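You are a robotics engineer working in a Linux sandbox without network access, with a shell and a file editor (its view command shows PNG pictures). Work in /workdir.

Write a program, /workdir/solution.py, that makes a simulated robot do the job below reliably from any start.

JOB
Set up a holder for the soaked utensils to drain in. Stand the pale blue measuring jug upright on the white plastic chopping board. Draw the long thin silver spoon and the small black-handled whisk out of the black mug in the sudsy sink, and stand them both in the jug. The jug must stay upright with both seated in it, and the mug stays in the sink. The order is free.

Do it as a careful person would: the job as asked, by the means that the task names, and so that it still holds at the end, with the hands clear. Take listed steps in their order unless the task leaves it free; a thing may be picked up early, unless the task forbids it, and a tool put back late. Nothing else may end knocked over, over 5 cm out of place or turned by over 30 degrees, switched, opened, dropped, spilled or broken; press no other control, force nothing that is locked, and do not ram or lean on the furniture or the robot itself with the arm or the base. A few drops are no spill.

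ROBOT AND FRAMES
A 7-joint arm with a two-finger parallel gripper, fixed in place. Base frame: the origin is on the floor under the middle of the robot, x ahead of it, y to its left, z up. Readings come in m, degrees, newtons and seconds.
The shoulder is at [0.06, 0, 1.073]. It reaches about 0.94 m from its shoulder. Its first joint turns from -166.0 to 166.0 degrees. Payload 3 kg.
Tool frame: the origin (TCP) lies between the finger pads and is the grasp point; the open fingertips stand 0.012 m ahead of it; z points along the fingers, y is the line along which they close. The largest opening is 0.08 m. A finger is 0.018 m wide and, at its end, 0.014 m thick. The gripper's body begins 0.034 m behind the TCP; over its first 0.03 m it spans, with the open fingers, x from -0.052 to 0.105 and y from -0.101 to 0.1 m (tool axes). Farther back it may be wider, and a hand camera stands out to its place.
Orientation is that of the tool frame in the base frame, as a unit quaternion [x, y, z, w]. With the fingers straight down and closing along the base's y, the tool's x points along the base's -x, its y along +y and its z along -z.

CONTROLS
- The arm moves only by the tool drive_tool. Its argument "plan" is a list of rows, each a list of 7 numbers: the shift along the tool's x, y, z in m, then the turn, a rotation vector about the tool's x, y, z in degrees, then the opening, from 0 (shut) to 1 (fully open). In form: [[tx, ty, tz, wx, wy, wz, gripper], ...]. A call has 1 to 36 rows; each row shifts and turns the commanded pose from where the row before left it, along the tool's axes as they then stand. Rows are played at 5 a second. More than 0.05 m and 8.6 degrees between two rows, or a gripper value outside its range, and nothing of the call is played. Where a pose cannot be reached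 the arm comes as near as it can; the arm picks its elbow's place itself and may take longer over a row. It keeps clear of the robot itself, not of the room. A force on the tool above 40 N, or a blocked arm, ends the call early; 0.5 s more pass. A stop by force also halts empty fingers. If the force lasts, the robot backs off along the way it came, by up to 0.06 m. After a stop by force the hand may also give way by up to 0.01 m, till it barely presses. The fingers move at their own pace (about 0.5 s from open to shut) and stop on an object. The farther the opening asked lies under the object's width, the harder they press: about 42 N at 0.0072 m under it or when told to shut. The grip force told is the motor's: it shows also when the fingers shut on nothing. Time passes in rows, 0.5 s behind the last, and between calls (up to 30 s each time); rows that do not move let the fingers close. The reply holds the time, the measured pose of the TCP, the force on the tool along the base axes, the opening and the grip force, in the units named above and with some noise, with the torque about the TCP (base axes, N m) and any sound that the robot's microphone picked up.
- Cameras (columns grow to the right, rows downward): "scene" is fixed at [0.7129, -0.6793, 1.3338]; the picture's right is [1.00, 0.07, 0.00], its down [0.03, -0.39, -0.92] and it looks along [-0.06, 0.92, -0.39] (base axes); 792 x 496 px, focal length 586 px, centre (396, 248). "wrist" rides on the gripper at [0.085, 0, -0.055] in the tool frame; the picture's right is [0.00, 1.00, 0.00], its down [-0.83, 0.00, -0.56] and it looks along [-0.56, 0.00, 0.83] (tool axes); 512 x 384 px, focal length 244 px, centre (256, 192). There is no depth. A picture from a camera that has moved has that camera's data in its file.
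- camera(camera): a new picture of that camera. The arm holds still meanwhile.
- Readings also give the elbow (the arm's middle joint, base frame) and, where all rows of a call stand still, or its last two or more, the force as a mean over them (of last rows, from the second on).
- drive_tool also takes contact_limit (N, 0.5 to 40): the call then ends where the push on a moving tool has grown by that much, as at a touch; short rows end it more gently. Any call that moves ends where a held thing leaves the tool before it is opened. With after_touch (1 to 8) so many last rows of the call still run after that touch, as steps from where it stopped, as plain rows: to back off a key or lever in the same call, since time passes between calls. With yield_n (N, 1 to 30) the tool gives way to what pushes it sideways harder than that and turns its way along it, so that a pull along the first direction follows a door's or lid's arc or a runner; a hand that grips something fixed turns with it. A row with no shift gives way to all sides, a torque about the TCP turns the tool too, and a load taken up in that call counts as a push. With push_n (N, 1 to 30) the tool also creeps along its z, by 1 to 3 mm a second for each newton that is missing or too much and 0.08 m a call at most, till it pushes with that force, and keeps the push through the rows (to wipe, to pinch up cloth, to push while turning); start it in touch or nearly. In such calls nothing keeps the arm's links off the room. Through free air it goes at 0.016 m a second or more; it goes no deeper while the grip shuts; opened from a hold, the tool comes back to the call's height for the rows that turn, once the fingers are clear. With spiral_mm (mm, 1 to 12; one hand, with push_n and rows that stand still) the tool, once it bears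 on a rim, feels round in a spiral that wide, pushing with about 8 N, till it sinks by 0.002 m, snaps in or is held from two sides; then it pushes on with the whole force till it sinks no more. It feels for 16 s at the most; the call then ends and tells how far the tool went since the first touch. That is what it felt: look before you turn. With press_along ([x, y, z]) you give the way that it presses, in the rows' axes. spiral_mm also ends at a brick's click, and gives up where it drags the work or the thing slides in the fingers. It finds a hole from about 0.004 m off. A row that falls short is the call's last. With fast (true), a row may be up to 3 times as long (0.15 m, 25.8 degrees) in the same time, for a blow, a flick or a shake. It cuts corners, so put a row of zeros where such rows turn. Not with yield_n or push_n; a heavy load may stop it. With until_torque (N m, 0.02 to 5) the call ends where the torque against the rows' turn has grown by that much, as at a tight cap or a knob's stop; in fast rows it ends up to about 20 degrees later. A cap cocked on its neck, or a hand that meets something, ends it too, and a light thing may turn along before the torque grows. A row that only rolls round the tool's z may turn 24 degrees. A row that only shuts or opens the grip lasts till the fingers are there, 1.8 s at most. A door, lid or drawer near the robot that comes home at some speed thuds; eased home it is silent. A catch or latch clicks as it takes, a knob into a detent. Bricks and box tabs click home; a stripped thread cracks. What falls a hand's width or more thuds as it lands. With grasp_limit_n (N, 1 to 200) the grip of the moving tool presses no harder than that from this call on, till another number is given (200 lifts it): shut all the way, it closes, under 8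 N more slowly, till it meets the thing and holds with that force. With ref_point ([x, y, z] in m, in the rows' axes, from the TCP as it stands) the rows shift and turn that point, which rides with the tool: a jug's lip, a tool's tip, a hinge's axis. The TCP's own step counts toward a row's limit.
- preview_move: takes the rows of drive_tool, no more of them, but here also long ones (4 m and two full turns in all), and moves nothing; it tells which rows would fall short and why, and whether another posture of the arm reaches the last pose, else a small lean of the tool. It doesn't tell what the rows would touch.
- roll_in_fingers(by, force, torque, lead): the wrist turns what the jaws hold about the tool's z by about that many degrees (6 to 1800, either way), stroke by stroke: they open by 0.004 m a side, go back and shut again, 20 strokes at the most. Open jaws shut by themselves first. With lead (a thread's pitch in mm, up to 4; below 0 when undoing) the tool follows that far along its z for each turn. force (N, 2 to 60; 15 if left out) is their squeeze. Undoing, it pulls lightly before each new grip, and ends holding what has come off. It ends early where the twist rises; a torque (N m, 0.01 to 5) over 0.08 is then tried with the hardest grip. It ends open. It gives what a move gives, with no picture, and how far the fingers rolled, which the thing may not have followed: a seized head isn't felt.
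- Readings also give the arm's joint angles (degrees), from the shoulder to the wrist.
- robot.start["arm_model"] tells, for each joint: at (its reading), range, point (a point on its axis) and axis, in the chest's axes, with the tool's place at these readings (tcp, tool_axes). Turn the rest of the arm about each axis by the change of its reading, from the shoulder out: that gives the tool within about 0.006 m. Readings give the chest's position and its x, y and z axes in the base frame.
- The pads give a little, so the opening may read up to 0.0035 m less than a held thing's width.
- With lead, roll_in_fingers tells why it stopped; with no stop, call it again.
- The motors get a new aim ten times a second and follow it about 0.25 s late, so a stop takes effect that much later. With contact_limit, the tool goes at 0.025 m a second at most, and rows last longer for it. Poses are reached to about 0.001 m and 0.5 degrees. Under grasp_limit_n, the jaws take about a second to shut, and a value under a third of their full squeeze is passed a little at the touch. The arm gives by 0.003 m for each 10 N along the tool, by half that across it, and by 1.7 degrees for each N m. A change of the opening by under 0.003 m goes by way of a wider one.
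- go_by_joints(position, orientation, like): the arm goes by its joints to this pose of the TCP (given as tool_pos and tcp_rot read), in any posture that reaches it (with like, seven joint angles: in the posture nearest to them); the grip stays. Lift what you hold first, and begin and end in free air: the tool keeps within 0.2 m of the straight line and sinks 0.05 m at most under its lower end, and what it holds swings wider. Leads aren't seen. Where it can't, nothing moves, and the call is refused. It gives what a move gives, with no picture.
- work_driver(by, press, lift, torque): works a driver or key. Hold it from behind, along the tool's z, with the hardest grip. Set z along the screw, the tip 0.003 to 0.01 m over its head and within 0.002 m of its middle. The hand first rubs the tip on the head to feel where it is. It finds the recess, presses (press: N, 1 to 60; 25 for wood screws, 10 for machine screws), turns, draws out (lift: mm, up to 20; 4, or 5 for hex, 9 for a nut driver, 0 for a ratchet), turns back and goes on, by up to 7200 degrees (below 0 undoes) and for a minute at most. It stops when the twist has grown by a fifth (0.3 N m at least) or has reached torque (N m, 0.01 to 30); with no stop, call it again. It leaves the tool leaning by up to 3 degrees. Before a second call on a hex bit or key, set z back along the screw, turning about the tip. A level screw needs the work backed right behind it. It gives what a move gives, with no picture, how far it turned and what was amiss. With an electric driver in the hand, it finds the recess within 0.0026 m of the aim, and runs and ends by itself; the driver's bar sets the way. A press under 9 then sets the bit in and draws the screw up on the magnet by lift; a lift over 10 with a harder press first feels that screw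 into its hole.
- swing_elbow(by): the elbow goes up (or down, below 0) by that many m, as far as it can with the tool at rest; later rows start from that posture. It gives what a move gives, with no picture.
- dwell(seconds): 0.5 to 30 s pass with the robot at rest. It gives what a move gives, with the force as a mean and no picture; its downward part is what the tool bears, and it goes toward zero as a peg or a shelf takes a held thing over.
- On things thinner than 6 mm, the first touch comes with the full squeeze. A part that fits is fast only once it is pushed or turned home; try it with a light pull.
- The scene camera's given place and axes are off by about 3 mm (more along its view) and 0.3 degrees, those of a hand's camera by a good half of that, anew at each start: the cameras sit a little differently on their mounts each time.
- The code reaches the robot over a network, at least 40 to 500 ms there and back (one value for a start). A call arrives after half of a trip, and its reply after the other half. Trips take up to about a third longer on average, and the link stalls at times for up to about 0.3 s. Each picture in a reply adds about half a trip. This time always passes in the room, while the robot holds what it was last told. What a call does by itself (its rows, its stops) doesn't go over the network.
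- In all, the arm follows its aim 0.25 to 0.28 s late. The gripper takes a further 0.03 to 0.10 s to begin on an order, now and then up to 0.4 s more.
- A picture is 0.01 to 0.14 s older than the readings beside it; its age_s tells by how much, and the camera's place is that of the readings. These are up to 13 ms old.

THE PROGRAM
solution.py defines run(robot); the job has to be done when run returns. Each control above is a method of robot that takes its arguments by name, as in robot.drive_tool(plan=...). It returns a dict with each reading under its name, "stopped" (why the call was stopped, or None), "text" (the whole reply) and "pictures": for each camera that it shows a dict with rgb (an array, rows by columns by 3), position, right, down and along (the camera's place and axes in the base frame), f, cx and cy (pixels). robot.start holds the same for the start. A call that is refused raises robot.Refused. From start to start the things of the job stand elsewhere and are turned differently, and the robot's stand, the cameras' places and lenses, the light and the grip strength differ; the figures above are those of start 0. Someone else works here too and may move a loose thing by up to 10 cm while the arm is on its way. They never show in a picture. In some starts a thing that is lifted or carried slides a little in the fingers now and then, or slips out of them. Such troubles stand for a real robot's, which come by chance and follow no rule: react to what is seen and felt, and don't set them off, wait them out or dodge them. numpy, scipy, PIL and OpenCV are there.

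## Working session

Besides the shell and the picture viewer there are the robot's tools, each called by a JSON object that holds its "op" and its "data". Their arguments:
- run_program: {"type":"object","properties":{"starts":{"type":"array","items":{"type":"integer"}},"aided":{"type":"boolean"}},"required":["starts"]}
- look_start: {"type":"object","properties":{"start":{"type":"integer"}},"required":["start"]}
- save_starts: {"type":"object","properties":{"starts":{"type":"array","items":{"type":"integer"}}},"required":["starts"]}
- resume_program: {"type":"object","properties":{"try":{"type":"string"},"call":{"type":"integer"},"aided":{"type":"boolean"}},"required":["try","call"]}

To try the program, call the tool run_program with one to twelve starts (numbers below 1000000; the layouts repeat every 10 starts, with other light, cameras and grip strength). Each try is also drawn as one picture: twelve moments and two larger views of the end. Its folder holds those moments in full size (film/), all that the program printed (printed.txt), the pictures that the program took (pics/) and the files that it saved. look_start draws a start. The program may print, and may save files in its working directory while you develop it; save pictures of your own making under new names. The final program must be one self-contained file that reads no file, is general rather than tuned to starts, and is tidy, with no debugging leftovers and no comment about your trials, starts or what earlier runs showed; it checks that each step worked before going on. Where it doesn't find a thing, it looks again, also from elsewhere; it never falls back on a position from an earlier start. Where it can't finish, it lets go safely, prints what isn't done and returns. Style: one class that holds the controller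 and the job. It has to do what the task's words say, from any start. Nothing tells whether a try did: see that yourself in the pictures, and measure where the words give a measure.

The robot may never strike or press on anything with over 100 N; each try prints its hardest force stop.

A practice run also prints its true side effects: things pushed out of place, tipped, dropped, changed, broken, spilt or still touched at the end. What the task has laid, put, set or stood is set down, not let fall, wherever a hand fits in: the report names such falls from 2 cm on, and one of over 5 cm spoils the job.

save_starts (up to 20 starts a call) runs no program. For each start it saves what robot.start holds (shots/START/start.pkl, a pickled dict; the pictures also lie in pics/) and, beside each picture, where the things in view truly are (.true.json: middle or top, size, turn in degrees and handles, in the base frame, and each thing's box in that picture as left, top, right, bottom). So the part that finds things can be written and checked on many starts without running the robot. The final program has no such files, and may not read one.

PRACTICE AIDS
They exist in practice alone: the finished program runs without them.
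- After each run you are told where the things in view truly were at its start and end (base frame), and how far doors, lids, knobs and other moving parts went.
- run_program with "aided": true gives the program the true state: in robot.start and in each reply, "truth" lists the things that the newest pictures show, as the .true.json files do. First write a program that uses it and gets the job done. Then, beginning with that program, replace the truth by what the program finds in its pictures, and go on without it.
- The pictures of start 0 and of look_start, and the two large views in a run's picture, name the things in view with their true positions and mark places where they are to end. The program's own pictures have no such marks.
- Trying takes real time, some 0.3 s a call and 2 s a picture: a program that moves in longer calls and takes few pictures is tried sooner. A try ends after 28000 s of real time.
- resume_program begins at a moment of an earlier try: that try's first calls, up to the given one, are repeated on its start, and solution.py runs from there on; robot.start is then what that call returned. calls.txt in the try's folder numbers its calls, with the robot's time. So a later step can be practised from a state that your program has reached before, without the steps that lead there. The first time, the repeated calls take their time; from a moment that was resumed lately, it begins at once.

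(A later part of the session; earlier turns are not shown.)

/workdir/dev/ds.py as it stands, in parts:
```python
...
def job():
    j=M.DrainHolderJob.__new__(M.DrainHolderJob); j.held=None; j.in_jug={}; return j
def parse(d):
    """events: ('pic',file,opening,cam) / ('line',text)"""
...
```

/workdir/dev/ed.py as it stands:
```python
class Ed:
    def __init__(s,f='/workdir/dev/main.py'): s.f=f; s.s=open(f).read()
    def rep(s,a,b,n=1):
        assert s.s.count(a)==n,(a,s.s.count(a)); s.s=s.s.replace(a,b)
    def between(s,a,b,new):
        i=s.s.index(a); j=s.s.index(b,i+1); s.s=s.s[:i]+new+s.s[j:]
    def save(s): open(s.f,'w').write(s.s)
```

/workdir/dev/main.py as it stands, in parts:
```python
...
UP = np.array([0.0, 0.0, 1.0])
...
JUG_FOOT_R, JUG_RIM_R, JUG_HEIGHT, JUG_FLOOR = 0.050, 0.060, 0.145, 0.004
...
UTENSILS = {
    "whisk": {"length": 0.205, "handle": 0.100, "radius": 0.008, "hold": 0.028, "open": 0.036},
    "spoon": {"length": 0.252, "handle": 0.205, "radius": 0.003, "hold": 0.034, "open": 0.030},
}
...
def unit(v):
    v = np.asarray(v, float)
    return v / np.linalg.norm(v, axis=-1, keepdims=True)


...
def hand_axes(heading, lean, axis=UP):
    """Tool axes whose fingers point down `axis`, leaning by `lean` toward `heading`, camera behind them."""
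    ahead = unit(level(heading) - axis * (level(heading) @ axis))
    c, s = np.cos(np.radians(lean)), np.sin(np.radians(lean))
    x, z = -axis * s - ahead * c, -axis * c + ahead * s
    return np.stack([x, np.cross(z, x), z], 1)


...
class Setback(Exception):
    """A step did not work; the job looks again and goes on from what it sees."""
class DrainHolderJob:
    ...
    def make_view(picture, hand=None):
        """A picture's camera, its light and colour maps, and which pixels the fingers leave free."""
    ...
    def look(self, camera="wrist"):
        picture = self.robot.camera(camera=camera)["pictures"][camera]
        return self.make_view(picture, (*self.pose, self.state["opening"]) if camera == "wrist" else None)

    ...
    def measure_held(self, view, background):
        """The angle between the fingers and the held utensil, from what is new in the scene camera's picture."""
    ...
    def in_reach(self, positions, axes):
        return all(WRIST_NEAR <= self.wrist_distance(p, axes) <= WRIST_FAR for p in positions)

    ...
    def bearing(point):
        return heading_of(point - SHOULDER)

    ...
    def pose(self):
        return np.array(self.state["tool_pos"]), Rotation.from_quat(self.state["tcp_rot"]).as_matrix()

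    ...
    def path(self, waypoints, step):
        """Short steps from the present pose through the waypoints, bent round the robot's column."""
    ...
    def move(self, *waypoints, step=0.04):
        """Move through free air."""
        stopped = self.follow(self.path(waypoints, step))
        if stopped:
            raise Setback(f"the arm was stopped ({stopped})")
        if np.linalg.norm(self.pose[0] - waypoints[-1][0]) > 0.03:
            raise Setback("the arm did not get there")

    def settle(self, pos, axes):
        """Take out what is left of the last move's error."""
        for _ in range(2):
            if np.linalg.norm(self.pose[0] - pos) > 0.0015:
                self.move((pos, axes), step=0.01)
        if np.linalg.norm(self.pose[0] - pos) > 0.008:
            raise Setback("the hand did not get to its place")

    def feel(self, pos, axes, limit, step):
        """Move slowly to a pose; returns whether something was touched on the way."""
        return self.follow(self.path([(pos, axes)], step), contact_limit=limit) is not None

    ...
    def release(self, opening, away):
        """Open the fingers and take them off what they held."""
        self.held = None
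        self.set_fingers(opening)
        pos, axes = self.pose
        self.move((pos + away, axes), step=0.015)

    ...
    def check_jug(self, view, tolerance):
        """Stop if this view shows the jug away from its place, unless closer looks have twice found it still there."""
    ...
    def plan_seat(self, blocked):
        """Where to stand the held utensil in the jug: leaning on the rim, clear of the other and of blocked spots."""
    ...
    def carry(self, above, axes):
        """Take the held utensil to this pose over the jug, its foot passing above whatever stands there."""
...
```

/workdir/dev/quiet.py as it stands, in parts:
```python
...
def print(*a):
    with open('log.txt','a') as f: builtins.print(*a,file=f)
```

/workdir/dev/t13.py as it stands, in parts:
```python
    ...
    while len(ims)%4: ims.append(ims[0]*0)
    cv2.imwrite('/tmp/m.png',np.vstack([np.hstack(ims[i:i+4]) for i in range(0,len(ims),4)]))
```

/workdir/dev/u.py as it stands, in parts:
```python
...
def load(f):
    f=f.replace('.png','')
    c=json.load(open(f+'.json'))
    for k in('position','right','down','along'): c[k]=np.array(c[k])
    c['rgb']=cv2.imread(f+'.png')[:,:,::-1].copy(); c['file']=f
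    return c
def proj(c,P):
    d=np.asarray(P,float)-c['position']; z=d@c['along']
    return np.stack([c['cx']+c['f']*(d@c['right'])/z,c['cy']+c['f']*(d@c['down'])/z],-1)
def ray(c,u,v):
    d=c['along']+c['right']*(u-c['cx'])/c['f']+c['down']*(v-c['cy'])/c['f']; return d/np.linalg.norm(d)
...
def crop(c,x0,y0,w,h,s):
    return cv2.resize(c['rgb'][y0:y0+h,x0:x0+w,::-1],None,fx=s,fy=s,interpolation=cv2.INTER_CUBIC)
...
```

```bash
cd /workdir/dev; cat u.py | head -40; cat > t16.py <<'E'
# dataset for measure_held: (picture, background, pos, axes, prior, planned grasp angle, name)
from ds import *
import os
def items(patterns):
    out=[]
    for d in sorted(sum((glob.glob('/workdir/runs/'+p+'*') for p in patterns),[])):
        if not os.path.exists(d+'/log.txt'): continue
        try: ev=parse(d)
        except Exception: continue
        scenes=[]; 
        for e in ev:
            if e[0]=='pic':
                if 'scene' in e[1]: scenes.append(e[1])
                continue
            l=e[1]
            if l.startswith('  plan_draw') and 'RAISED' not in l: name=l.split()[1]; grasp=prior=float(l.split(') [')[0].split()[-1])
            if l.startswith('  plan_pick'): name=None
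            if l.startswith('  plan_seat') and 'RAISED' not in l:
                v=[np.array(eval(x)) for x in re.findall(r'\[[-\d., e]+\]',l)[:4]]
            if l.startswith(('  seat','  inspect')): scenes=[]
            m=re.search(r' t [\d.]+ (\[.*?\])',l)
            if m: pos=np.array(eval(m.group(1)))
            if l.startswith('  measure_held') and name:
                try: res=float(l.split('->')[1].split('[')[0].strip().strip('(').split()[0])
                except Exception: continue
                z=M.unit(v[1]); y=M.unit(v[2]-z*(z@v[2]))
                out.append(dict(pic=scenes[-1],bg=scenes[0],pos=pos,axes=np.stack([np.cross(y,z),y,z],1),prior=prior,grasp=grasp,name=name,res=res)); prior=res
    return out
if __name__=='__main__':
    I=items(['009','011','028','033']); pickle.dump(I,open('held.pkl','wb'))
    for i,it in enumerate(I):
        c=load(it['pic']); ray=M.unit(it['pos']-np.array(c['position']))
        if abs(it['res']-it['prior'])>3: print(i,it['pic'][14:],it['name'],it['grasp'],it['prior'],it['res'],'facing %.2f dist %.2f'%(abs(ray@it['axes'][:,1]),np.linalg.norm(it['pos']-np.array(c['position']))))
    print(len(I))
E
python3 t16.py
```

```text
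import json,cv2,numpy as np,glob,pickle
def load(f):
    f=f.replace('.png','')
    c=json.load(open(f+'.json'))
    for k in('position','right','down','along'): c[k]=np.array(c[k])
    c['rgb']=cv2.imread(f+'.png')[:,:,::-1].copy(); c['file']=f
    return c
def proj(c,P):
    d=np.asarray(P,float)-c['position']; z=d@c['along']
    return np.stack([c['cx']+c['f']*(d@c['right'])/z,c['cy']+c['f']*(d@c['down'])/z],-1)
def ray(c,u,v):
    d=c['along']+c['right']*(u-c['cx'])/c['f']+c['down']*(v-c['cy'])/c['f']; return d/np.linalg.norm(d)
def tri(obs):
    A=np.zeros((3,3));b=np.zeros(3)
    for c,u,v in obs:
        d=ray(c,u,v);M=np.eye(3)-np.outer(d,d);A+=M;b+=M@c['position']
    P=np.linalg.solve(A,b); return P,[np.round(proj(c,P)-(u,v),1) for c,u,v in obs]
def crop(c,x0,y0,w,h,s):
    return cv2.resize(c['rgb'][y0:y0+h,x0:x0+w,::-1],None,fx=s,fy=s,interpolation=cv2.INTER_CUBIC)
def circ(c,r,n=90):
    t=np.linspace(0,2*np.pi,n); return np.array(c)+r*np.stack([np.cos(t),np.sin(t),0*t],1)
def draw(c,curves,x0,y0,w,h,s,col=(0,0,255)):
    im=crop(c,x0,y0,w,h,s)
    for P in curves:
        for u,v in (proj(c,P)-(x0,y0)+0.0)*s: cv2.circle(im,(int(u),int(v)),1,col,-1)
    return im
def ortho(c,z,x0,x1,y0,y1,res):
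    X,Y=np.meshgrid(np.arange(x0,x1,res),np.arange(y1,y0,-res))
    uv=(proj(c,np.stack([X,Y,0*X+z],-1))-0.5).astype(np.float32)
    return cv2.remap(c['rgb'][:,:,::-1].copy(),uv[...,0],uv[...,1],cv2.INTER_CUBIC)
def jugaxis(t,off=0.0205):
    a=np.radians(t['yaw']); return np.array(t['centre'][:2])-off*np.array([np.cos(a),np.sin(a)])
from scipy.spatial.transform import Rotation as Rot
def handpose(c):
    A=np.stack([c['right'],c['down'],c['along']],1)
    Ac=np.array([[0,1,0],[-0.8269,0,-0.5622],[-0.5622,0,0.8269]]).T
    R=A@Ac.T
    return c['position']-R@np.array([0.085,0,-0.055]),R
def dirv(h): return np.array([np.cos(np.radians(h)),np.sin(np.radians(h)),0])
def truth(s):
0 009_start10/pics/075_scene.png whisk 0.003254 0.003254 31.75 facing 0.63 dist 0.90
2 009_start10/pics/118_scene.png spoon 0.02 0.02 55.0 facing 0.67 dist 0.95
3 009_start11/pics/075_scene.png whisk 0.01678 0.01678 35.0 facing 0.98 dist 1.65
4 009_start11/pics/114_scene.png spoon 0.02 0.02 37.0 facing 0.90 dist 1.54
5 009_start12/pics/073_scene.png whisk 0.002438 0.002438 35.0 facing 0.35 dist 0.75
6 009_start12/pics/114_scene.png spoon 0.02 0.02 55.0 facing 0.07 dist 0.70
7 009_start13/pics/094_scene.png whisk 0.006285 0.006285 35.0 facing 0.97 dist 1.21
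8 009_start13/pics/132_scene.png spoon 0.02 0.02 39.0 facing 0.91 dist 1.10
10 009_start14/pics/070_scene.png whisk 0.003381 0.003381 34.19 facing 0.93 dist 0.68
11 009_start14/pics/109_scene.png spoon 0.02 0.02 34.75 facing 0.86 dist 0.60
12 009_start15/pics/103_scene.png whisk 0.004806 0.004806 33.38 facing 0.87 dist 0.84
13 009_start15/pics/142_scene.png spoon 0.02 0.02 58.25 facing 0.82 dist 0.73
15 009_start16/pics/097_scene.png whisk 0.01607 0.01607 35.0 facing 0.65 dist 0.92
16 009_start16/pics/136_scene.png spoon 0.02 0.02 40.0 facing 0.94 dist 0.95
17 009_start17/pics/083_scene.png whisk 0.001327 0.001327 35.47 facing 0.96 dist 0.92
19 009_start17/pics/125_scene.png spoon 0.02 0.02 72.25 facing 0.82 dist 1.00
21 009_start18/pics/072_scene.png whisk 0.002942 0.002942 35.0 facing 0.84 dist 1.17
22 009_start18/pics/113_scene.png spoon 0.02 0.02 68.0 facing 0.41 dist 1.07
24 009_start2/pics/078_scene.png whisk 0.003971 0.003971 36.5 facing 0.99 dist 0.91
25 009_start2/pics/117_scene.png spoon 0.02 0.02 63.0 facing 0.63 dist 0.81
27 009_start6/pics/068_scene.png whisk 0.01691 0.01691 35.0 facing 0.83 dist 0.97
28 009_start6/pics/108_scene.png spoon 0.02 0.02 40.0 facing 0.80 dist 1.06
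29 011_start19/pics/091_scene.png whisk 0.01366 0.01366 35.0 facing 0.58 dist 0.91
30 011_start19/pics/128_scene.png spoon 0.02 0.02 40.0 facing 0.64 dist 0.93
31 011_start40/pics/090_scene.png whisk 0.00352 0.00352 30.0 facing 0.06 dist 0.71
32 011_start40/pics/126_scene.png spoon 0.02 0.02 60.75 facing 0.38 dist 0.68
34 011_start41/pics/071_scene.png whisk 0.01788 0.01788 33.0 facing 0.91 dist 1.27
35 011_start41/pics/110_scene.png spoon 0.02 0.02 37.75 facing 0.88 dist 1.17
36 011_start42/pics/070_scene.png whisk 0.00457 0.00457 31.15 facing 0.67 dist 0.90
37 011_start42/pics/108_scene.png spoon 0.02 0.02 58.5 facing 0.69 dist 0.96
39 011_start43/pics/069_scene.png whisk 0.006903 0.006903 29.75 facing 0.94 dist 0.87
40 011_start43/pics/109_scene.png spoon 0.02 0.02 32.5 facing 0.93 dist 0.77
41 011_start44/pics/082_scene.png whisk 0.006141 0.006141 29.5 facing 0.96 dist 0.68
42 011_start44/pics/122_scene.png spoon 0.02 0.02 34.5 facing 0.89 dist 0.62
44 011_start45/pics/074_scene.png whisk 0.002241 0.002241 36.0 facing 0.68 dist 0.88
46 011_start45/pics/114_scene.png spoon 0.02 0.02 57.5 facing 0.77 dist 0.93
47 011_start46/pics/093_scene.png whisk 0.01694 0.01694 30.0 facing 0.24 dist 0.75
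48 011_start46/pics/131_scene.png spoon 0.02 0.02 40.0 facing 0.05 dist 0.71
49 011_start47/pics/068_scene.png whisk 0.002075 0.002075 36.0 facing 0.92 dist 0.88
51 011_start47/pics/109_scene.png spoon 0.02 0.02 75.0 facing 0.86 dist 0.93
52 011_start48/pics/072_scene.png whisk 0.001739 0.001739 41.25 facing 0.75 dist 0.84
54 011_start48/pics/109_scene.png spoon 0.02 0.02 73.75 facing 0.55 dist 0.73
56 011_start49/pics/101_scene.png whisk 0.01483 0.01483 28.81 facing 0.92 dist 0.91
57 011_start49/pics/139_scene.png spoon 0.02 0.02 50.75 facing 0.95 dist 0.98
59 011_start50/pics/092_scene.png whisk 0.004957 0.004957 27.0 facing 0.91 dist 0.90
60 011_start50/pics/132_scene.png spoon 0.02 0.02 60.25 facing 0.70 dist 0.96
66 028_start35/pics/075_scene.png whisk 40.0 40.0 43.75 facing 0.91 dist 0.83
68 028_start35/pics/118_scene.png spoon 60.0 60.0 65.4 facing 0.85 dist 0.73
71 028_start39/pics/140_scene.png spoon 40.0 40.0 44.25 facing 0.91 dist 0.76
75 028_start51/pics/071_scene.png whisk 30.0 30.0 26.0 facing 0.89 dist 0.91
78 028_start52/pics/095_scene.png whisk 30.0 30.0 38.25 facing 0.96 dist 0.89
80 028_start52/pics/138_scene.png spoon 55.0 55.0 58.75 facing 0.97 dist 0.90
83 028_start53/pics/136_scene.png spoon 30.0 30.0 37.5 facing 0.80 dist 0.84
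86 028_start55/pics/111_scene.png spoon 60.0 60.0 65.0 facing 0.95 dist 0.98
93 028_start58/pics/114_scene.png spoon 70.0 70.0 73.5 facing 0.75 dist 0.79
96 033_start60/pics/113_scene.png spoon 55.0 55.0 61.25 facing 0.49 dist 0.92
97 033_start60/pics/115_scene.png spoon 55.0 61.25 42.75 facing 0.47 dist 0.93
98 033_start60/pics/117_scene.png spoon 55.0 42.75 57.62 facing 0.99 dist 0.95
99 033_start60/pics/119_scene.png spoon 55.0 57.62 54.15 facing 0.49 dist 0.92
106 033_start63/pics/114_scene.png spoon 30.0 30.0 38.75 facing 0.93 dist 0.89
109 033_start65/pics/138_scene.png spoon 60.0 60.0 71.0 facing 0.51 dist 0.82
115 033_start68/pics/097_scene.png whisk 35.0 35.0 17.25 facing 0.00 dist 1.32
117 033_start68/pics/139_scene.png spoon 70.0 70.0 49.5 facing 0.07 dist 1.25
118 033_start68/pics/141_scene.png spoon 70.0 49.5 72.0 facing 0.81 dist 1.26
120 033_start74/pics/068_scene.png whisk 30.0 30.0 40.0 facing 0.33 dist 0.97
121 033_start74/pics/070_scene.png whisk 30.0 40.0 26.5 facing 0.93 dist 0.97
122 033_start74/pics/072_scene.png whisk 30.0 26.5 38.75 facing 0.33 dist 0.97
131
```

```bash
cd /workdir/dev; cat > t17.py <<'E'
from ds import *
import sys
I=pickle.load(open('held.pkl','rb')); ims=[]
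for i in map(int,sys.argv[1:]):
    it=I[i]; c=load(it['pic']); reach=M.UTENSILS[it['name']]['length']-M.UTENSILS[it['name']]['hold']
    rod=lambda a:it['pos']+np.outer([0,reach],it['axes'][:,0]*np.sin(np.radians(a))+it['axes'][:,2]*np.cos(np.radians(a)))
    m=proj(c,rod(it['prior'])).mean(0); x0=int(np.clip(m[0]-70,0,792-140)); y0=int(np.clip(m[1]-100,0,496-200))
    im=crop(c,x0,y0,140,200,2)
    for a,col in ((it['prior'],(0,255,0)),(it['res'],(0,0,255))):
        for p in (proj(c,rod(a))-(x0,y0))*2: cv2.circle(im,tuple(p.astype(int)),3,col,-1)
    cv2.putText(im,f"{i} {it['prior']}>{it['res']}",(3,390),0,0.5,(255,0,0),2); ims.append(im)
while len(ims)%4: ims.append(ims[0]*0)
cv2.imwrite('/tmp/m.png',np.vstack([np.hstack(ims[k:k+4]) for k in range(0,len(ims),4)]))
E
python3 t17.py 96 97 98 99 120 121 122 109
```

```text
(no output)
```

View /tmp/m.png

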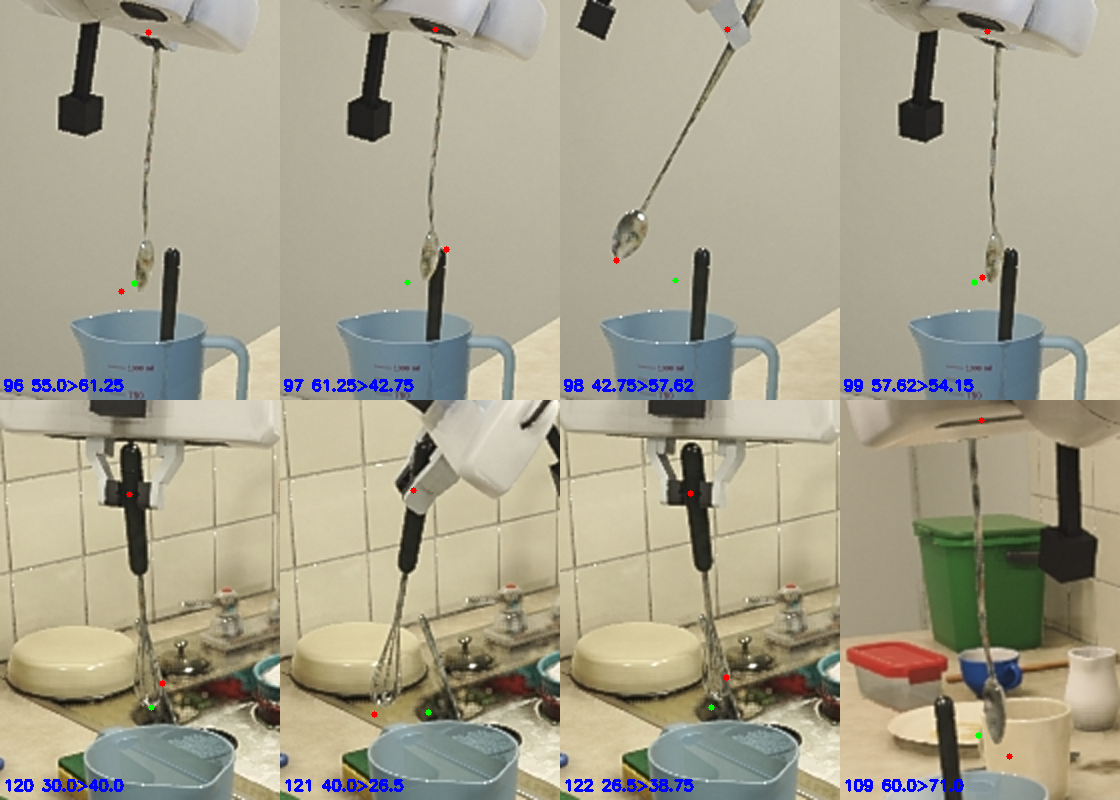

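```bash
cd /workdir/dev; cp main.py main_v4.py; cat > e4.py <<'E'
from ed import Ed
e=Ed()
e.between('    def measure_held(self','        angles = angle + np.arange','''    def measure_held(self, view, backgrounds):
        """The angle between the fingers and the held utensil, from what is new in the scene camera's picture."""
        (pos, axes), angle = self.pose, self.held["angle"]
        if abs(unit(pos - view["position"]) @ axes[:, 1]) < 0.55:
            return angle
        change = np.array(view["colours"]) - np.array([background["colours"] for background in backgrounds])
        change = np.linalg.norm(change - np.median(change, (2, 3), keepdims=True), axis=1).min(0)
''')
e.between('    def carry(self, above','    # ------------------------------------------------------------------ the job','''    def carry(self, pos, axes):
        """Take the held utensil high over this place at the jug, its foot passing above whatever stands there."""
        start, base = self.pose[0], self.jug["base"]
        tops = [base[2] + JUG_HEIGHT + 0.04] + [other["tip"][2] + 0.02 for other in self.in_jug.values()]
        over = np.r_[pos[:2], max(tops) + self.held["reach"]]
        if np.linalg.norm((start - base)[:2]) > 0.3:
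            first = (over + np.r_[unit((start - over)[:2]) * 0.16, 0.0], axes)
        else:
            first = (np.r_[start[:2], over[2]], self.pose[1])
        self.move(first, (over, axes), step=0.03)

    def show_held(self, pos, axes, backgrounds):
        """Hold the utensil over the jug with the hand side-on to the scene camera, and see how both stand."""
        above = pos + UP * (JUG_HEIGHT + 0.04)
        sight = unit(above - backgrounds[0]["position"])
        turned = [hand_axes(self.bearing(pos) + swing, self.held["angle"]) for swing in range(75, -31, -15)]
        options = [axes] + [option for option in turned if self.in_reach([above], option)]
        self.carry(pos, max(options, key=lambda option: min(abs(sight @ option[:, 1]), 0.85)))
        view = self.look("scene")
        self.check_jug(view, 0.027)
        self.held["angle"] = self.measure_held(view, backgrounds)

    def seat(self):
        """Lower the held utensil into the jug till its foot stands on the floor, and let go."""
        name, blocked = self.held["name"], []
        backgrounds = [self.make_view(self.robot.start["pictures"]["scene"]), self.look("scene")]
        for _ in range(5):
            self.show_held(*self.plan_seat(blocked)[:2], backgrounds)
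            pos, axes, foot = self.plan_seat(blocked)
            above = pos + UP * (JUG_HEIGHT + 0.04)
            self.carry(pos, axes)
            self.settle(above, axes)
            if self.feel(pos + UP * 0.03, axes, 2.5, 0.005):
                blocked.append(foot)
                self.move((above, axes), step=0.02)
                continue
            self.feel(pos - UP * 0.03, axes, 2.5, 0.002)
            self.release(UTENSILS[name]["open"], unit(unit(pos - foot) - axes[:, 2]) * 0.06)
            return
        raise Setback(f"the {name} does not go into the jug")

''')
e.save()
E
python3 e4.py; cat > t18.py <<'E'
from ds import *
import os
I=pickle.load(open('held.pkl','rb'))
for i,it in enumerate(I):
    if it['grasp']<1: continue
    j=job(); j.state={'tool_pos':it['pos'],'tcp_rot':Rot.from_matrix(it['axes']).as_quat()}
    j.held={'angle':it['prior'],'reach':M.UTENSILS[it['name']]['length']-M.UTENSILS[it['name']]['hold']}
    v=view(it['pic'],0); f=abs(M.unit(it['pos']-v['position'])@it['axes'][:,1])
    r=j.measure_held(v,[view(os.path.dirname(it['pic'])+'/000_scene.png',0),view(it['bg'],0)])
    print(f"{i}{it['name'][0]} f{f:.2f} {it['prior']:.0f} {it['res']:.1f} {r:.1f}",end=' | ')
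E
python3 t18.py
```

```text
62w f0.89 30 29.8 29.8 | 63s f0.95 40 42.0 42.2 | 64w f0.51 30 30.0 30.0 | 65s f0.82 40 40.0 43.0 | 66w f0.91 40 43.8 45.0 | 67w f0.91 44 44.2 43.7 | 68s f0.85 60 65.4 57.0 | 69s f0.54 65 65.4 65.4 | 70w f0.94 30 29.4 30.0 | 71s f0.91 40 44.2 45.1 | 72s f0.90 44 44.2 45.5 | 73w f0.91 30 29.0 29.0 | 74s f0.95 45 43.5 44.0 | 75w f0.89 30 26.0 26.2 | 76w f0.89 26 25.5 25.2 | 77s f0.84 40 42.5 42.5 | 78w f0.96 30 38.2 35.2 | 79w f0.96 38 38.2 36.8 | 80s f0.97 55 58.8 59.2 | 81s f0.97 59 58.8 58.5 | 82w f0.80 30 30.0 29.8 | 83s f0.80 30 37.5 38.0 | 84s f0.80 38 38.0 38.8 | 85w f0.92 30 27.8 27.8 | 86s f0.95 60 65.0 65.0 | 87s f0.99 65 65.5 65.2 | 88w f0.99 30 31.0 31.2 | 89s f0.64 40 41.0 40.8 | 90w f0.95 45 42.5 41.2 | 91s f0.09 70 70.0 70.0 | 92w f0.37 30 30.0 30.0 | 93s f0.75 70 73.5 73.5 | 94s f0.73 74 74.2 74.2 | 95w f0.50 30 30.0 30.0 | 96s f0.49 55 61.2 55.0 | 97s f0.47 61 42.8 61.2 | 98s f0.99 43 57.6 61.5 | 99s f0.49 58 54.1 57.6 | 100s f0.49 54 55.7 54.1 | 101w f0.21 30 30.0 30.0 | 102s f0.56 40 40.0 40.0 | 103w f0.37 45 45.0 45.0 | 104s f0.80 55 54.8 54.8 | 105w f0.83 30 28.8 28.8 | 106s f0.93 30 38.8 38.0 | 107s f0.92 39 38.2 38.8 | 108w f0.24 30 30.0 30.0 | 109s f0.51 60 71.0 60.0 | 110s f0.50 71 70.8 71.0 | 111w f0.13 30 30.0 30.0 | 112s f0.14 35 35.0 35.0 | 113w f0.41 50 50.0 50.0 | 114s f0.40 75 76.5 75.0 | 115w f0.00 35 17.2 35.0 | 116w f0.26 17 17.2 17.2 | 117s f0.07 70 49.5 70.0 | 118s f0.81 50 72.0 72.2 | 119s f0.08 72 72.0 72.0 | 120w f0.33 30 40.0 30.0 | 121w f0.93 40 26.5 26.0 | 122w f0.33 26 38.8 26.5 | 123w f0.33 39 38.8 38.8 | 124s f0.98 30 31.8 31.2 | 125w f0.04 35 35.0 35.0 | 126s f0.02 40 40.0 40.0 | 127w f0.01 40 40.0 40.0 | 128s f0.05 70 70.0 70.0 | 129w f0.36 30 30.0 30.0 | 130s f0.03 45 45.0 45.0 | 
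```

```bash
cd /workdir/dev && cat build.sh && ./build.sh && wc -l main.py ../solution.py && sed -n 1,400p main.py
```

```text
#!/bin/sh
cd /workdir; cat dev/main.py dev/trace.py > solution.py; python3 -c "import ast;ast.parse(open('solution.py').read())"
  1096 main.py
  1140 ../solution.py
  2236 total
"""Stand the measuring jug on the chopping board and move the whisk and the spoon from the mug into it.

Things are found by fitting their known shapes to several pictures of the hand camera. Grasps and
placements are chosen among many hand poses by clearance and reach. Every step is checked by eye or
by touch, and what has gone wrong is looked for afresh and done again.
"""
import cv2
import numpy as np
from scipy.spatial.transform import Rotation

UP = np.array([0.0, 0.0, 1.0])

# The robot (m).
SHOULDER = np.array([0.06, 0.0, 1.073])
HAND_LENGTH, WRIST_OFFSET = 0.207, 0.088
WRIST_NEAR, WRIST_EASY, WRIST_FAR = 0.33, 0.42, 0.706
CAMERA_IN_TOOL = np.array([0.085, 0.0, -0.055])
FULL_OPENING = 0.08
FIRM_GRIP, LIGHT_GRIP = 200, 4

# The kitchen and the things (m).
COUNTER_Z = 0.900
TRANSIT_Z, CARRY_Z, JUG_LIFT = 1.25, 1.35, 0.02
BOARD_LENGTH, BOARD_WIDTH, BOARD_THICK = 0.28, 0.19, 0.011
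BOARD_Z = COUNTER_Z + BOARD_THICK
JUG_FOOT_R, JUG_RIM_R, JUG_HEIGHT, JUG_FLOOR = 0.050, 0.060, 0.145, 0.004
JUG_HANDLE = np.array([(0.072, 0.125), (0.082, 0.124), (0.092, 0.116), (0.095, 0.10), (0.095, 0.08),
                       (0.094, 0.06), (0.093, 0.045), (0.092, 0.03)])
JUG_SPOUT = np.array([(-0.066, 0.143), (-0.069, 0.144)])
MUG_RIM_R, MUG_RIM_Z, MUG_DEPTH = 0.045, 0.850, 0.100
MUG_FREE_R = 0.098

# Per utensil: its length, its handle's length and radius, how far under the tip it is held, and how
# far the fingers open for it.
UTENSILS = {
    "whisk": {"length": 0.205, "handle": 0.100, "radius": 0.008, "hold": 0.028, "open": 0.036},
    "spoon": {"length": 0.252, "handle": 0.205, "radius": 0.003, "hold": 0.034, "open": 0.030},
}
SHORTEST_REACH = 0.160

# The scores from which a utensil counts as seen.
SURE_IN_MUG = {"whisk": 0.5, "spoon": 0.42}
SURE_IN_JUG = {"whisk": 0.5, "spoon": 0.28}
SURE_ON_COUNTER = 0.45

# What the opening reads on each thing when it is properly held (m).
HELD_WIDTHS = {"jug": (0.0012, 0.009), "whisk": (0.009, 0.019), "spoon": (0.0012, 0.012)}

# How often the job looks and acts at most, and how often it goes for one utensil.
ROUNDS, TRIES = 24, 8


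def unit(v):
    v = np.asarray(v, float)
    return v / np.linalg.norm(v, axis=-1, keepdims=True)


def level(degrees):
    """Horizontal unit vectors with these headings."""
    a = np.radians(degrees)
    return np.stack([np.cos(a), np.sin(a), np.zeros_like(a)], -1)


def heading_of(v):
    return float(np.degrees(np.arctan2(v[1], v[0])))


def wrap(degrees):
    return (degrees + 180.0) % 360.0 - 180.0


def turn(axis, degrees):
    return Rotation.from_rotvec(unit(axis) * np.radians(degrees)).as_matrix()


def grid(centre, half, step):
    """Points of a level square grid."""
    ticks = np.arange(-half, half + step / 2, step)
    x, y = (a.ravel() for a in np.meshgrid(ticks, ticks))
    return np.asarray(centre, float) + np.stack([x, y, 0 * x], -1)


def hand_axes(heading, lean, axis=UP):
    """Tool axes whose fingers point down `axis`, leaning by `lean` toward `heading`, camera behind them."""
    ahead = unit(level(heading) - axis * (level(heading) @ axis))
    c, s = np.cos(np.radians(lean)), np.sin(np.radians(lean))
    x, z = -axis * s - ahead * c, -axis * c + ahead * s
    return np.stack([x, np.cross(z, x), z], 1)


def project(view, points):
    """Pixels and depths of points in a view."""
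    d = (np.asarray(points, float) - view["position"]) @ view["axes"]
    depth = np.maximum(d[..., 2:], 1e-3)
    return d[..., :2] / depth * view["f"] + view["centre"], depth[..., 0]


def sample(image, uv):
    """Bilinear samples of a one-channel image, zero outside it."""
    flat = np.clip(uv, -9, 9999).astype(np.float32).reshape(-1, 2)
    padded = np.zeros((-(-len(flat) // 256) * 256, 2), np.float32)
    padded[:len(flat)] = flat
    values = cv2.remap(image, padded.reshape(-1, 256, 2), None, cv2.INTER_LINEAR)
    return values.reshape(-1)[:len(flat)].reshape(uv.shape[:-1])


def read(view, channel, points):
    """A channel's values at points, and how far each point is in plain view."""
    uv, _ = project(view, points)
    return sample(view[channel], uv), sample(view["free"], uv)


def climb(score, start, steps, halvings):
    """Pattern search for the maximum of a score that takes many rows of parameters at once."""
    moves = np.stack(np.meshgrid(*[(0.0, -s, s) for s in steps], indexing="ij"), -1).reshape(-1, len(steps))
    best = np.array(start, float)
    for _ in range(halvings + 1):
        for _ in range(12):
            scores = score(best + moves)
            k = int(np.argmax(scores))
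            best = best + moves[k]
            if k == 0:
                break
        moves = moves / 2
    return best, float(scores[k])


def if_sure(fit, score):
    return fit if fit["score"] > score else None


class Setback(Exception):
    """A step did not work; the job looks again and goes on from what it sees."""


class DrainHolderJob:
    def __init__(self, robot):
        self.robot = robot
        self.state = robot.start
        self.opening = FULL_OPENING
        self.jug = self.board = self.mug = None
        self.in_jug = {}
        self.drawn = set()
        self.tries = dict.fromkeys(UTENSILS, 0)
        self.before, self.failed_picks, self.doubted = {}, [], []
        self.held = None

    # ------------------------------------------------------------------ pictures

    @staticmethod
    def make_view(picture, hand=None):
        """A picture's camera, its light and colour maps, and which pixels the fingers leave free."""
        rgb = cv2.GaussianBlur(picture["rgb"].astype(np.float32), (0, 0), 0.6)
        red, green, blue = np.moveaxis(np.log(rgb + 12.0), 2, 0)
        view = {"position": np.array(picture["position"]), "f": picture["f"],
                "axes": np.stack([picture["right"], picture["down"], picture["along"]], 1),
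                "centre": np.array([picture["cx"] - 0.5, picture["cy"] - 0.5])}
        free = np.ones(red.shape, np.float32)
        if hand is not None:
            pos, axes, opening = hand
            profile = ((-0.001, 0.013), (0.016, 0.013), (-0.001, -0.010), (0.008, -0.040), (0.030, -0.024), (0.030, -0.040))
            finger = np.array([(x, opening / 2 + y, z) for x in (-0.012, 0.012) for y, z in profile])
            for side in (1, -1):
                uv, _ = project(view, pos + (finger * (1, side, 1)) @ axes.T)
                cv2.fillConvexPoly(free, cv2.convexHull(uv.astype(np.int32)), 0.0)
        seen = free > 0
        light, cool, teal = (red + green + blue) / 3, blue - red, green - red
        light -= np.percentile(light[seen], 75)
        cool -= np.median(cool[seen])
        teal -= np.median(teal[seen])
        gx, gy = (cv2.Sobel(light, cv2.CV_32F, *d) / 8 for d in ((1, 0), (0, 1)))
        xx, yy, xy = (cv2.GaussianBlur(g, (0, 0), 2.5) for g in (gx * gx, gy * gy, gx * gy))
        view.update(
            free=cv2.erode(free, np.ones((5, 5), np.uint8), borderValue=0), colours=(red, green, blue), light=light, cool=cool,
            white=cool + 0.35 * light, grain=((xx - yy) / (xx + yy + 1e-4), 2 * xy / (xx + yy + 1e-4)),
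            pale=np.clip((cool - 0.12) / 0.22, 0, 1) * np.clip((0.95 - cool) / 0.15, 0, 1) * np.clip((0.55 - teal) / 0.1, 0, 1))
        return view

    @staticmethod
    def hide(view, points, width=None):
        """The view with the hull of these points, or a line of this width through them, left out."""
        free = view["free"].copy()
        uv, depth = project(view, points)
        uv = np.rint(np.clip(uv, -9999, 9999)).astype(np.int32)
        if width is None:
            cv2.fillConvexPoly(free, cv2.convexHull(uv), 0.0)
        else:
            cv2.polylines(free, [uv], False, 0.0, int(min(width * view["f"] / depth.mean(), 200)) + 1)
        return dict(view, free=free)

    def look(self, camera="wrist"):
        picture = self.robot.camera(camera=camera)["pictures"][camera]
        return self.make_view(picture, (*self.pose, self.state["opening"]) if camera == "wrist" else None)

    # ------------------------------------------------------------------ finding the jug

    @staticmethod
    def jug_body(base, grow=0.0):
        ring = level(np.arange(0, 360, 7.5))
        return base + np.vstack([ring * (JUG_FOOT_R + grow) + UP * 0.002, ring * (JUG_RIM_R + grow) + UP * JUG_HEIGHT])

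    def jug_outline(self, view, base):
        """Pixels evenly spread round the silhouette of the jug's body, and their outward normals."""
        uv, _ = project(view, self.jug_body(base))
        hull = cv2.convexHull(uv.astype(np.float32))[:, 0].astype(float)
        hull = np.vstack([hull, hull[:1]])
        run = np.r_[0, np.cumsum(np.linalg.norm(np.diff(hull, axis=0), axis=1))]
        at = np.linspace(0, run[-1], 72, endpoint=False)
        edge = np.stack([np.interp(at, run, hull[:, 0]), np.interp(at, run, hull[:, 1])], 1)
        tangent = unit(np.roll(edge, -1, 0) - np.roll(edge, 1, 0) + 1e-9)
        return edge, np.stack([tangent[:, 1], -tangent[:, 0]], 1)

    def jug_score(self, views, base, gap):
        """How much of an upright jug's outline is bluer inside than outside."""
        total = weight = 0.0
        for view in views:
            edge, out = self.jug_outline(view, base)
            inner, outer = edge - out * gap, edge + out * gap
            free = sample(view["free"], inner) * sample(view["free"], outer)
            total += np.sum(np.clip((sample(view["cool"], inner) - sample(view["cool"], outer)) / 0.3, 0, 1) * free)
            weight += free.sum()
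        return total / max(weight, 50.0)

    def fit_jug(self, views, base):
        """The base next to this one that fits the jug's outline best, and its score."""
        for gap, step in ((5.0, 0.004), (1.6, 0.002)):
            xy, score = climb(lambda rows: [self.jug_score(views, np.r_[p, base[2]], gap) for p in rows],
                              base[:2], [step] * 2, 2)
            base = np.r_[xy, base[2]]
        return base, score

    def find_jug(self, views, bases):
        """The upright jug near one of these places: its base, its handle's heading and the fit's score."""
        core = np.array([level(a) * r + UP * z for a in range(0, 360, 60)
                         for r, z in ((0.035, 0.012), (0.04, 0.07), (0.045, 0.135))])
        total = weight = 0.0
        for view in views:
            pale, free = read(view, "pale", bases[:, None] + core)
            total, weight = total + (pale * free).sum(1), weight + free.sum(1)
        fill = total / np.maximum(weight, 14.0)
        bluest = max(bases[np.argsort(-fill)[:30]], key=lambda b: self.jug_score(views, b, 7.0))
        base, score = max((self.fit_jug(views, start) for start in (bluest, bases.mean(0))), key=lambda fit: fit[1])
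        headings = np.arange(0, 360, 4.0)
        parts = np.vstack([JUG_HANDLE, JUG_SPOUT])
        points = base + level(headings)[:, None] * parts[:, :1] + UP * parts[:, 1:]
        votes = 0.0
        for view in views:
            edge, out = self.jug_outline(view, base)
            uv, _ = project(view, points)
            beside = np.einsum("abkj,kj->abk", uv[:, :, None] - edge, out).max(2) > 2.5
            votes = votes + ((sample(view["pale"], uv) - 0.35) * sample(view["free"], uv) * beside).sum(1)
        votes = sum(np.roll(votes, k) for k in (-1, 0, 1))
        return {"base": base, "handle": headings[np.argmax(votes)], "score": score if fill.max() > 0.2 else 0.0}

    # ------------------------------------------------------------------ finding the board

    @staticmethod
    def board_score(views, poses, gap):
        """For rows of (x, y, heading): how well all four edges of the board show, whiter inside."""
        along, across = level(poses[:, 2])[:, None, None], level(poses[:, 2] + 90.0)[:, None, None]
        t = np.linspace(-0.8, 0.8, 10)
        one = np.ones_like(t)
        local = np.array([(one, t), (-one, t), (t, one), (t, -one)]).transpose(0, 2, 1)
        normal = np.trunc(local)
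        centre = np.c_[poses[:, :2], np.full(len(poses), BOARD_Z)][:, None, None]
        edge = centre + along * local[..., :1] * BOARD_LENGTH / 2 + across * local[..., 1:] * BOARD_WIDTH / 2
        out = (along * normal[..., :1] + across * normal[..., 1:]) * gap
        total = weight = 0.0
        for view in views:
            (inner, a), (outer, b) = read(view, "white", edge - out), read(view, "white", edge + out)
            total = total + (np.tanh(np.maximum(inner - outer, 0) / 0.15) * a * b).sum(2)
            weight = weight + (a * b).sum(2)
        return np.exp(np.log(total / np.maximum(weight, 4.0) + 0.02).mean(1))

    def find_board(self, views, centres):
        """The board near one of these places: the middle of its top, its heading and the fit's score."""
        face = level(np.arange(0, 360, 30.0)) * 0.082
        total = weight = 0.0
        for view in views:
            white, free = read(view, "white", centres[:, None] + face)
            light, _ = read(view, "light", centres[:, None] + face)
            total, weight = total + ((white > -0.02) * (light > -0.3) * free).sum(1), weight + free.sum(1)
        centres = centres[np.argsort(-total / np.maximum(weight, 6.0))[:1000], :2]
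        poses = [np.c_[centres, np.full(len(centres), heading)] for heading in np.arange(0, 180, 7.5)]
        scores = np.concatenate([self.board_score(views, rows, 0.013) for rows in poses])
        poses, fits = np.vstack(poses), []
        for _ in range(3):
            pose = poses[np.argmax(scores)]
            scores[np.linalg.norm(poses[:, :2] - pose[:2], axis=1) < 0.06] = 0.0
            for gap in (0.008, 0.005):
                pose, score = climb(lambda rows: self.board_score(views, rows, gap), pose, [0.004, 0.004, 2.0], 1)
            fits.append({"top": np.r_[pose[:2], BOARD_Z], "heading": pose[2], "score": score})
        return max(fits, key=lambda fit: fit["score"])

    # ------------------------------------------------------------------ finding the mug

    @staticmethod
    def mug_score(views, centres, gap):
        """How well a thin dark ring with bright suds in it shows round these centres."""
        ring = level(np.arange(0, 360, 15.0))
        total = weight = 0.0
        for view in views:
            (inner, a), (rim, _), (outer, b) = (read(view, "light", centres[:, None] + ring * (MUG_RIM_R + d))
                                                for d in (-gap, 0.0, gap))
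            dark = np.clip((inner - rim) / 0.9, 0, 1) + np.clip((outer - rim) / 0.9, 0, 1)
            total, weight = total + (dark * (inner > -0.8) * a * b).sum(1) / 2, weight + (a * b).sum(1)
        return total / np.maximum(weight, 20.0)

    def find_mug(self, views, centres):
        """The mug near one of these places: the middle of its rim and the fit's score."""
        fits = []
        for view in views:
            suds, free = read(view, "light", centres[:, None] + level(np.arange(0, 360, 60.0)) * 0.02)
            suds = np.median(suds, 1)
            uv, _ = project(view, centres[:, None] + level(np.arange(0, 360, 30.0)) * MUG_RIM_R)
            rim = np.percentile(sample(cv2.erode(view["light"], np.ones((5, 5), np.uint8)), uv), 70, axis=1)
            rough = np.where((free.min(1) > 0.5) & (suds > -0.7), suds - rim, -9.0)
            near = (centres[np.argsort(-rough)[:150], None] + grid(np.zeros(3), 0.0045, 0.003)).reshape(-1, 3)
            start = near[np.argmax(self.mug_score([view], near, 0.009))]
            sight = start + np.outer(np.arange(-0.016, 0.017, 0.004), unit(view["position"] - start))
            start = sight[np.argmax(self.mug_score(views, sight, 0.009))]
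            rim, score = climb(lambda rows: self.mug_score(views, rows, 0.007), start, [0.002] * 3, 2)
            fits.append({"rim": rim, "score": score})
        return max(fits, key=lambda fit: fit["score"])

    # ------------------------------------------------------------------ finding the utensils

    @staticmethod
    def rod_evidence(views, name, feet, axes, spots, slack=0.0):
        """Per view, line and spot along it: how much it looks like this utensil's handle, and if it is seen."""
        shape = UTENSILS[name]
        points = feet[:, None] + axes[:, None] * spots[:, None]
        radius = shape["radius"] * np.clip(spots / (0.8 * shape["length"]), 0.75, 1.0)[:, None]
        inside, outside = (0.55 * radius, radius) if name == "whisk" else (0.0016, 0.0045)
        fits, frees = [], []
        for view in views:
            uv, depth = project(view, points)
            run = unit(uv[:, -1] - uv[:, 0] + 1e-9)
            normal = np.stack([run[:, 1], -run[:, 0]], 1)[:, None]
            scale = (view["f"] / depth)[..., None]
            inner, outer = normal * scale * inside, normal * (scale * (outside + slack) + 2.0)
            left, right, a, b = (sample(view["light"], uv + d) for d in (outer, -outer, inner, -inner))
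            if name == "whisk":
                core = np.maximum(a, b)
                sides = np.tanh(np.maximum(left - core, 0) / 0.7) + np.tanh(np.maximum(right - core, 0) / 0.7)
                fit = (sides + 1) / 3 * np.clip((-0.6 - core) / 0.4, 0, 1)
            else:
                core = np.array([a, b, sample(view["light"], uv)])
                dark, bright = (core.min(0) + core.mean(0)) / 2, (core.max(0) + core.mean(0)) / 2
                contrast = np.maximum(np.minimum(left, right) - dark, bright - np.maximum(left, right))
                left, right, core = (sample(view["cool"], uv + d) for d in (outer, -outer, 0.0))
                tint = np.maximum(core - np.maximum(left, right), np.minimum(left, right) - core)
                nx, ny = normal[..., 0], normal[..., 1]
                aligned = sample(view["grain"][0], uv) * (nx * nx - ny * ny) + sample(view["grain"][1], uv) * 2 * nx * ny
                fit = np.tanh(np.maximum(contrast, 0) / 0.2 + 3 * np.clip(tint, 0, 0.2)) * np.clip((aligned + 0.1) / 0.5, 0, 1)
            free = sample(view["free"], uv + outer) * sample(view["free"], uv - outer)
            fits.append(fit * free)
            frees.append(free)
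        return np.array(fits), np.array(frees)

    def rod_score(self, views, name, feet, axes, spots, slack=0.0):
        """How well all views agree that the handle runs along each of these lines."""
        fit, free = self.rod_evidence(views, name, feet, axes, spots, slack)
        return np.exp(np.log((fit + 0.1 * (1 - free)).mean(2) + 0.03).mean(0))

    def find_standing(self, views, name, vessel):
        """The utensil that stands in this vessel: its foot, axis and tip, and the fit's score."""
        shape, rim, depth = UTENSILS[name], vessel["rim"], vessel["depth"]
        length = shape["length"]
        if name == "spoon":
            views = [self.hide(v, rim + level(np.arange(0, 361, 10.0)) * (vessel["radius"] + 0.002), 0.012) for v in views]
        feet = grid(rim - UP * depth, vessel["floor"], 0.004)
        feet = feet[np.linalg.norm((feet - rim)[:, :2], axis=1) < vessel["floor"] + 0.001]
        rests = rim + level(np.arange(0, 360, 4.0)) * (vessel["radius"] - shape["radius"])
        axes = unit(rests[None] - feet[:, None]).reshape(-1, 3)
        feet = np.repeat(feet, len(rests), 0)
        rough = self.rod_score(views, name, feet, axes, np.linspace(length - 0.06, length - 0.02, 3), 0.002)
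        keep = np.argsort(-rough)[:1500]
        feet, axes = feet[keep], axes[keep]
        spots = np.linspace(0.122, length - 0.012, 24)
        scores = self.rod_score(views, name, feet, axes, spots, 0.001)
        low_z, high_z = rim[2] - depth + 0.11, rim[2] - depth + 0.85 * length

        def lines(rows):
            low, high = np.c_[rows[:, :2], np.full(len(rows), low_z)], np.c_[rows[:, 2:], np.full(len(rows), high_z)]
            axis = unit(high - low)
            return low - axis * 0.11 / axis[:, 2:], axis

        def inside_score(rows):
            foot, axis = lines(rows)
            beyond = np.linalg.norm((foot + axis * depth / axis[:, 2:] - rim)[:, :2], axis=1) + shape["radius"] - vessel["radius"]
            return self.rod_score(views, name, foot, axis, spots) - 50.0 * np.maximum(beyond, 0)

        fits = []
        for _ in range(3):
            k = np.argmax(scores)
            start = np.concatenate([(feet[k] + axes[k] / axes[k, 2] * (z - feet[k, 2]))[:2] for z in (low_z, high_z)])
            fits.append(climb(inside_score, start, [0.002] * 4, 2))
            scores[np.linalg.norm(feet - feet[k] + (axes - axes[k]) * length, axis=1) < 0.015] = 0.0
        best, score = max(fits, key=lambda fit: fit[1])
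```

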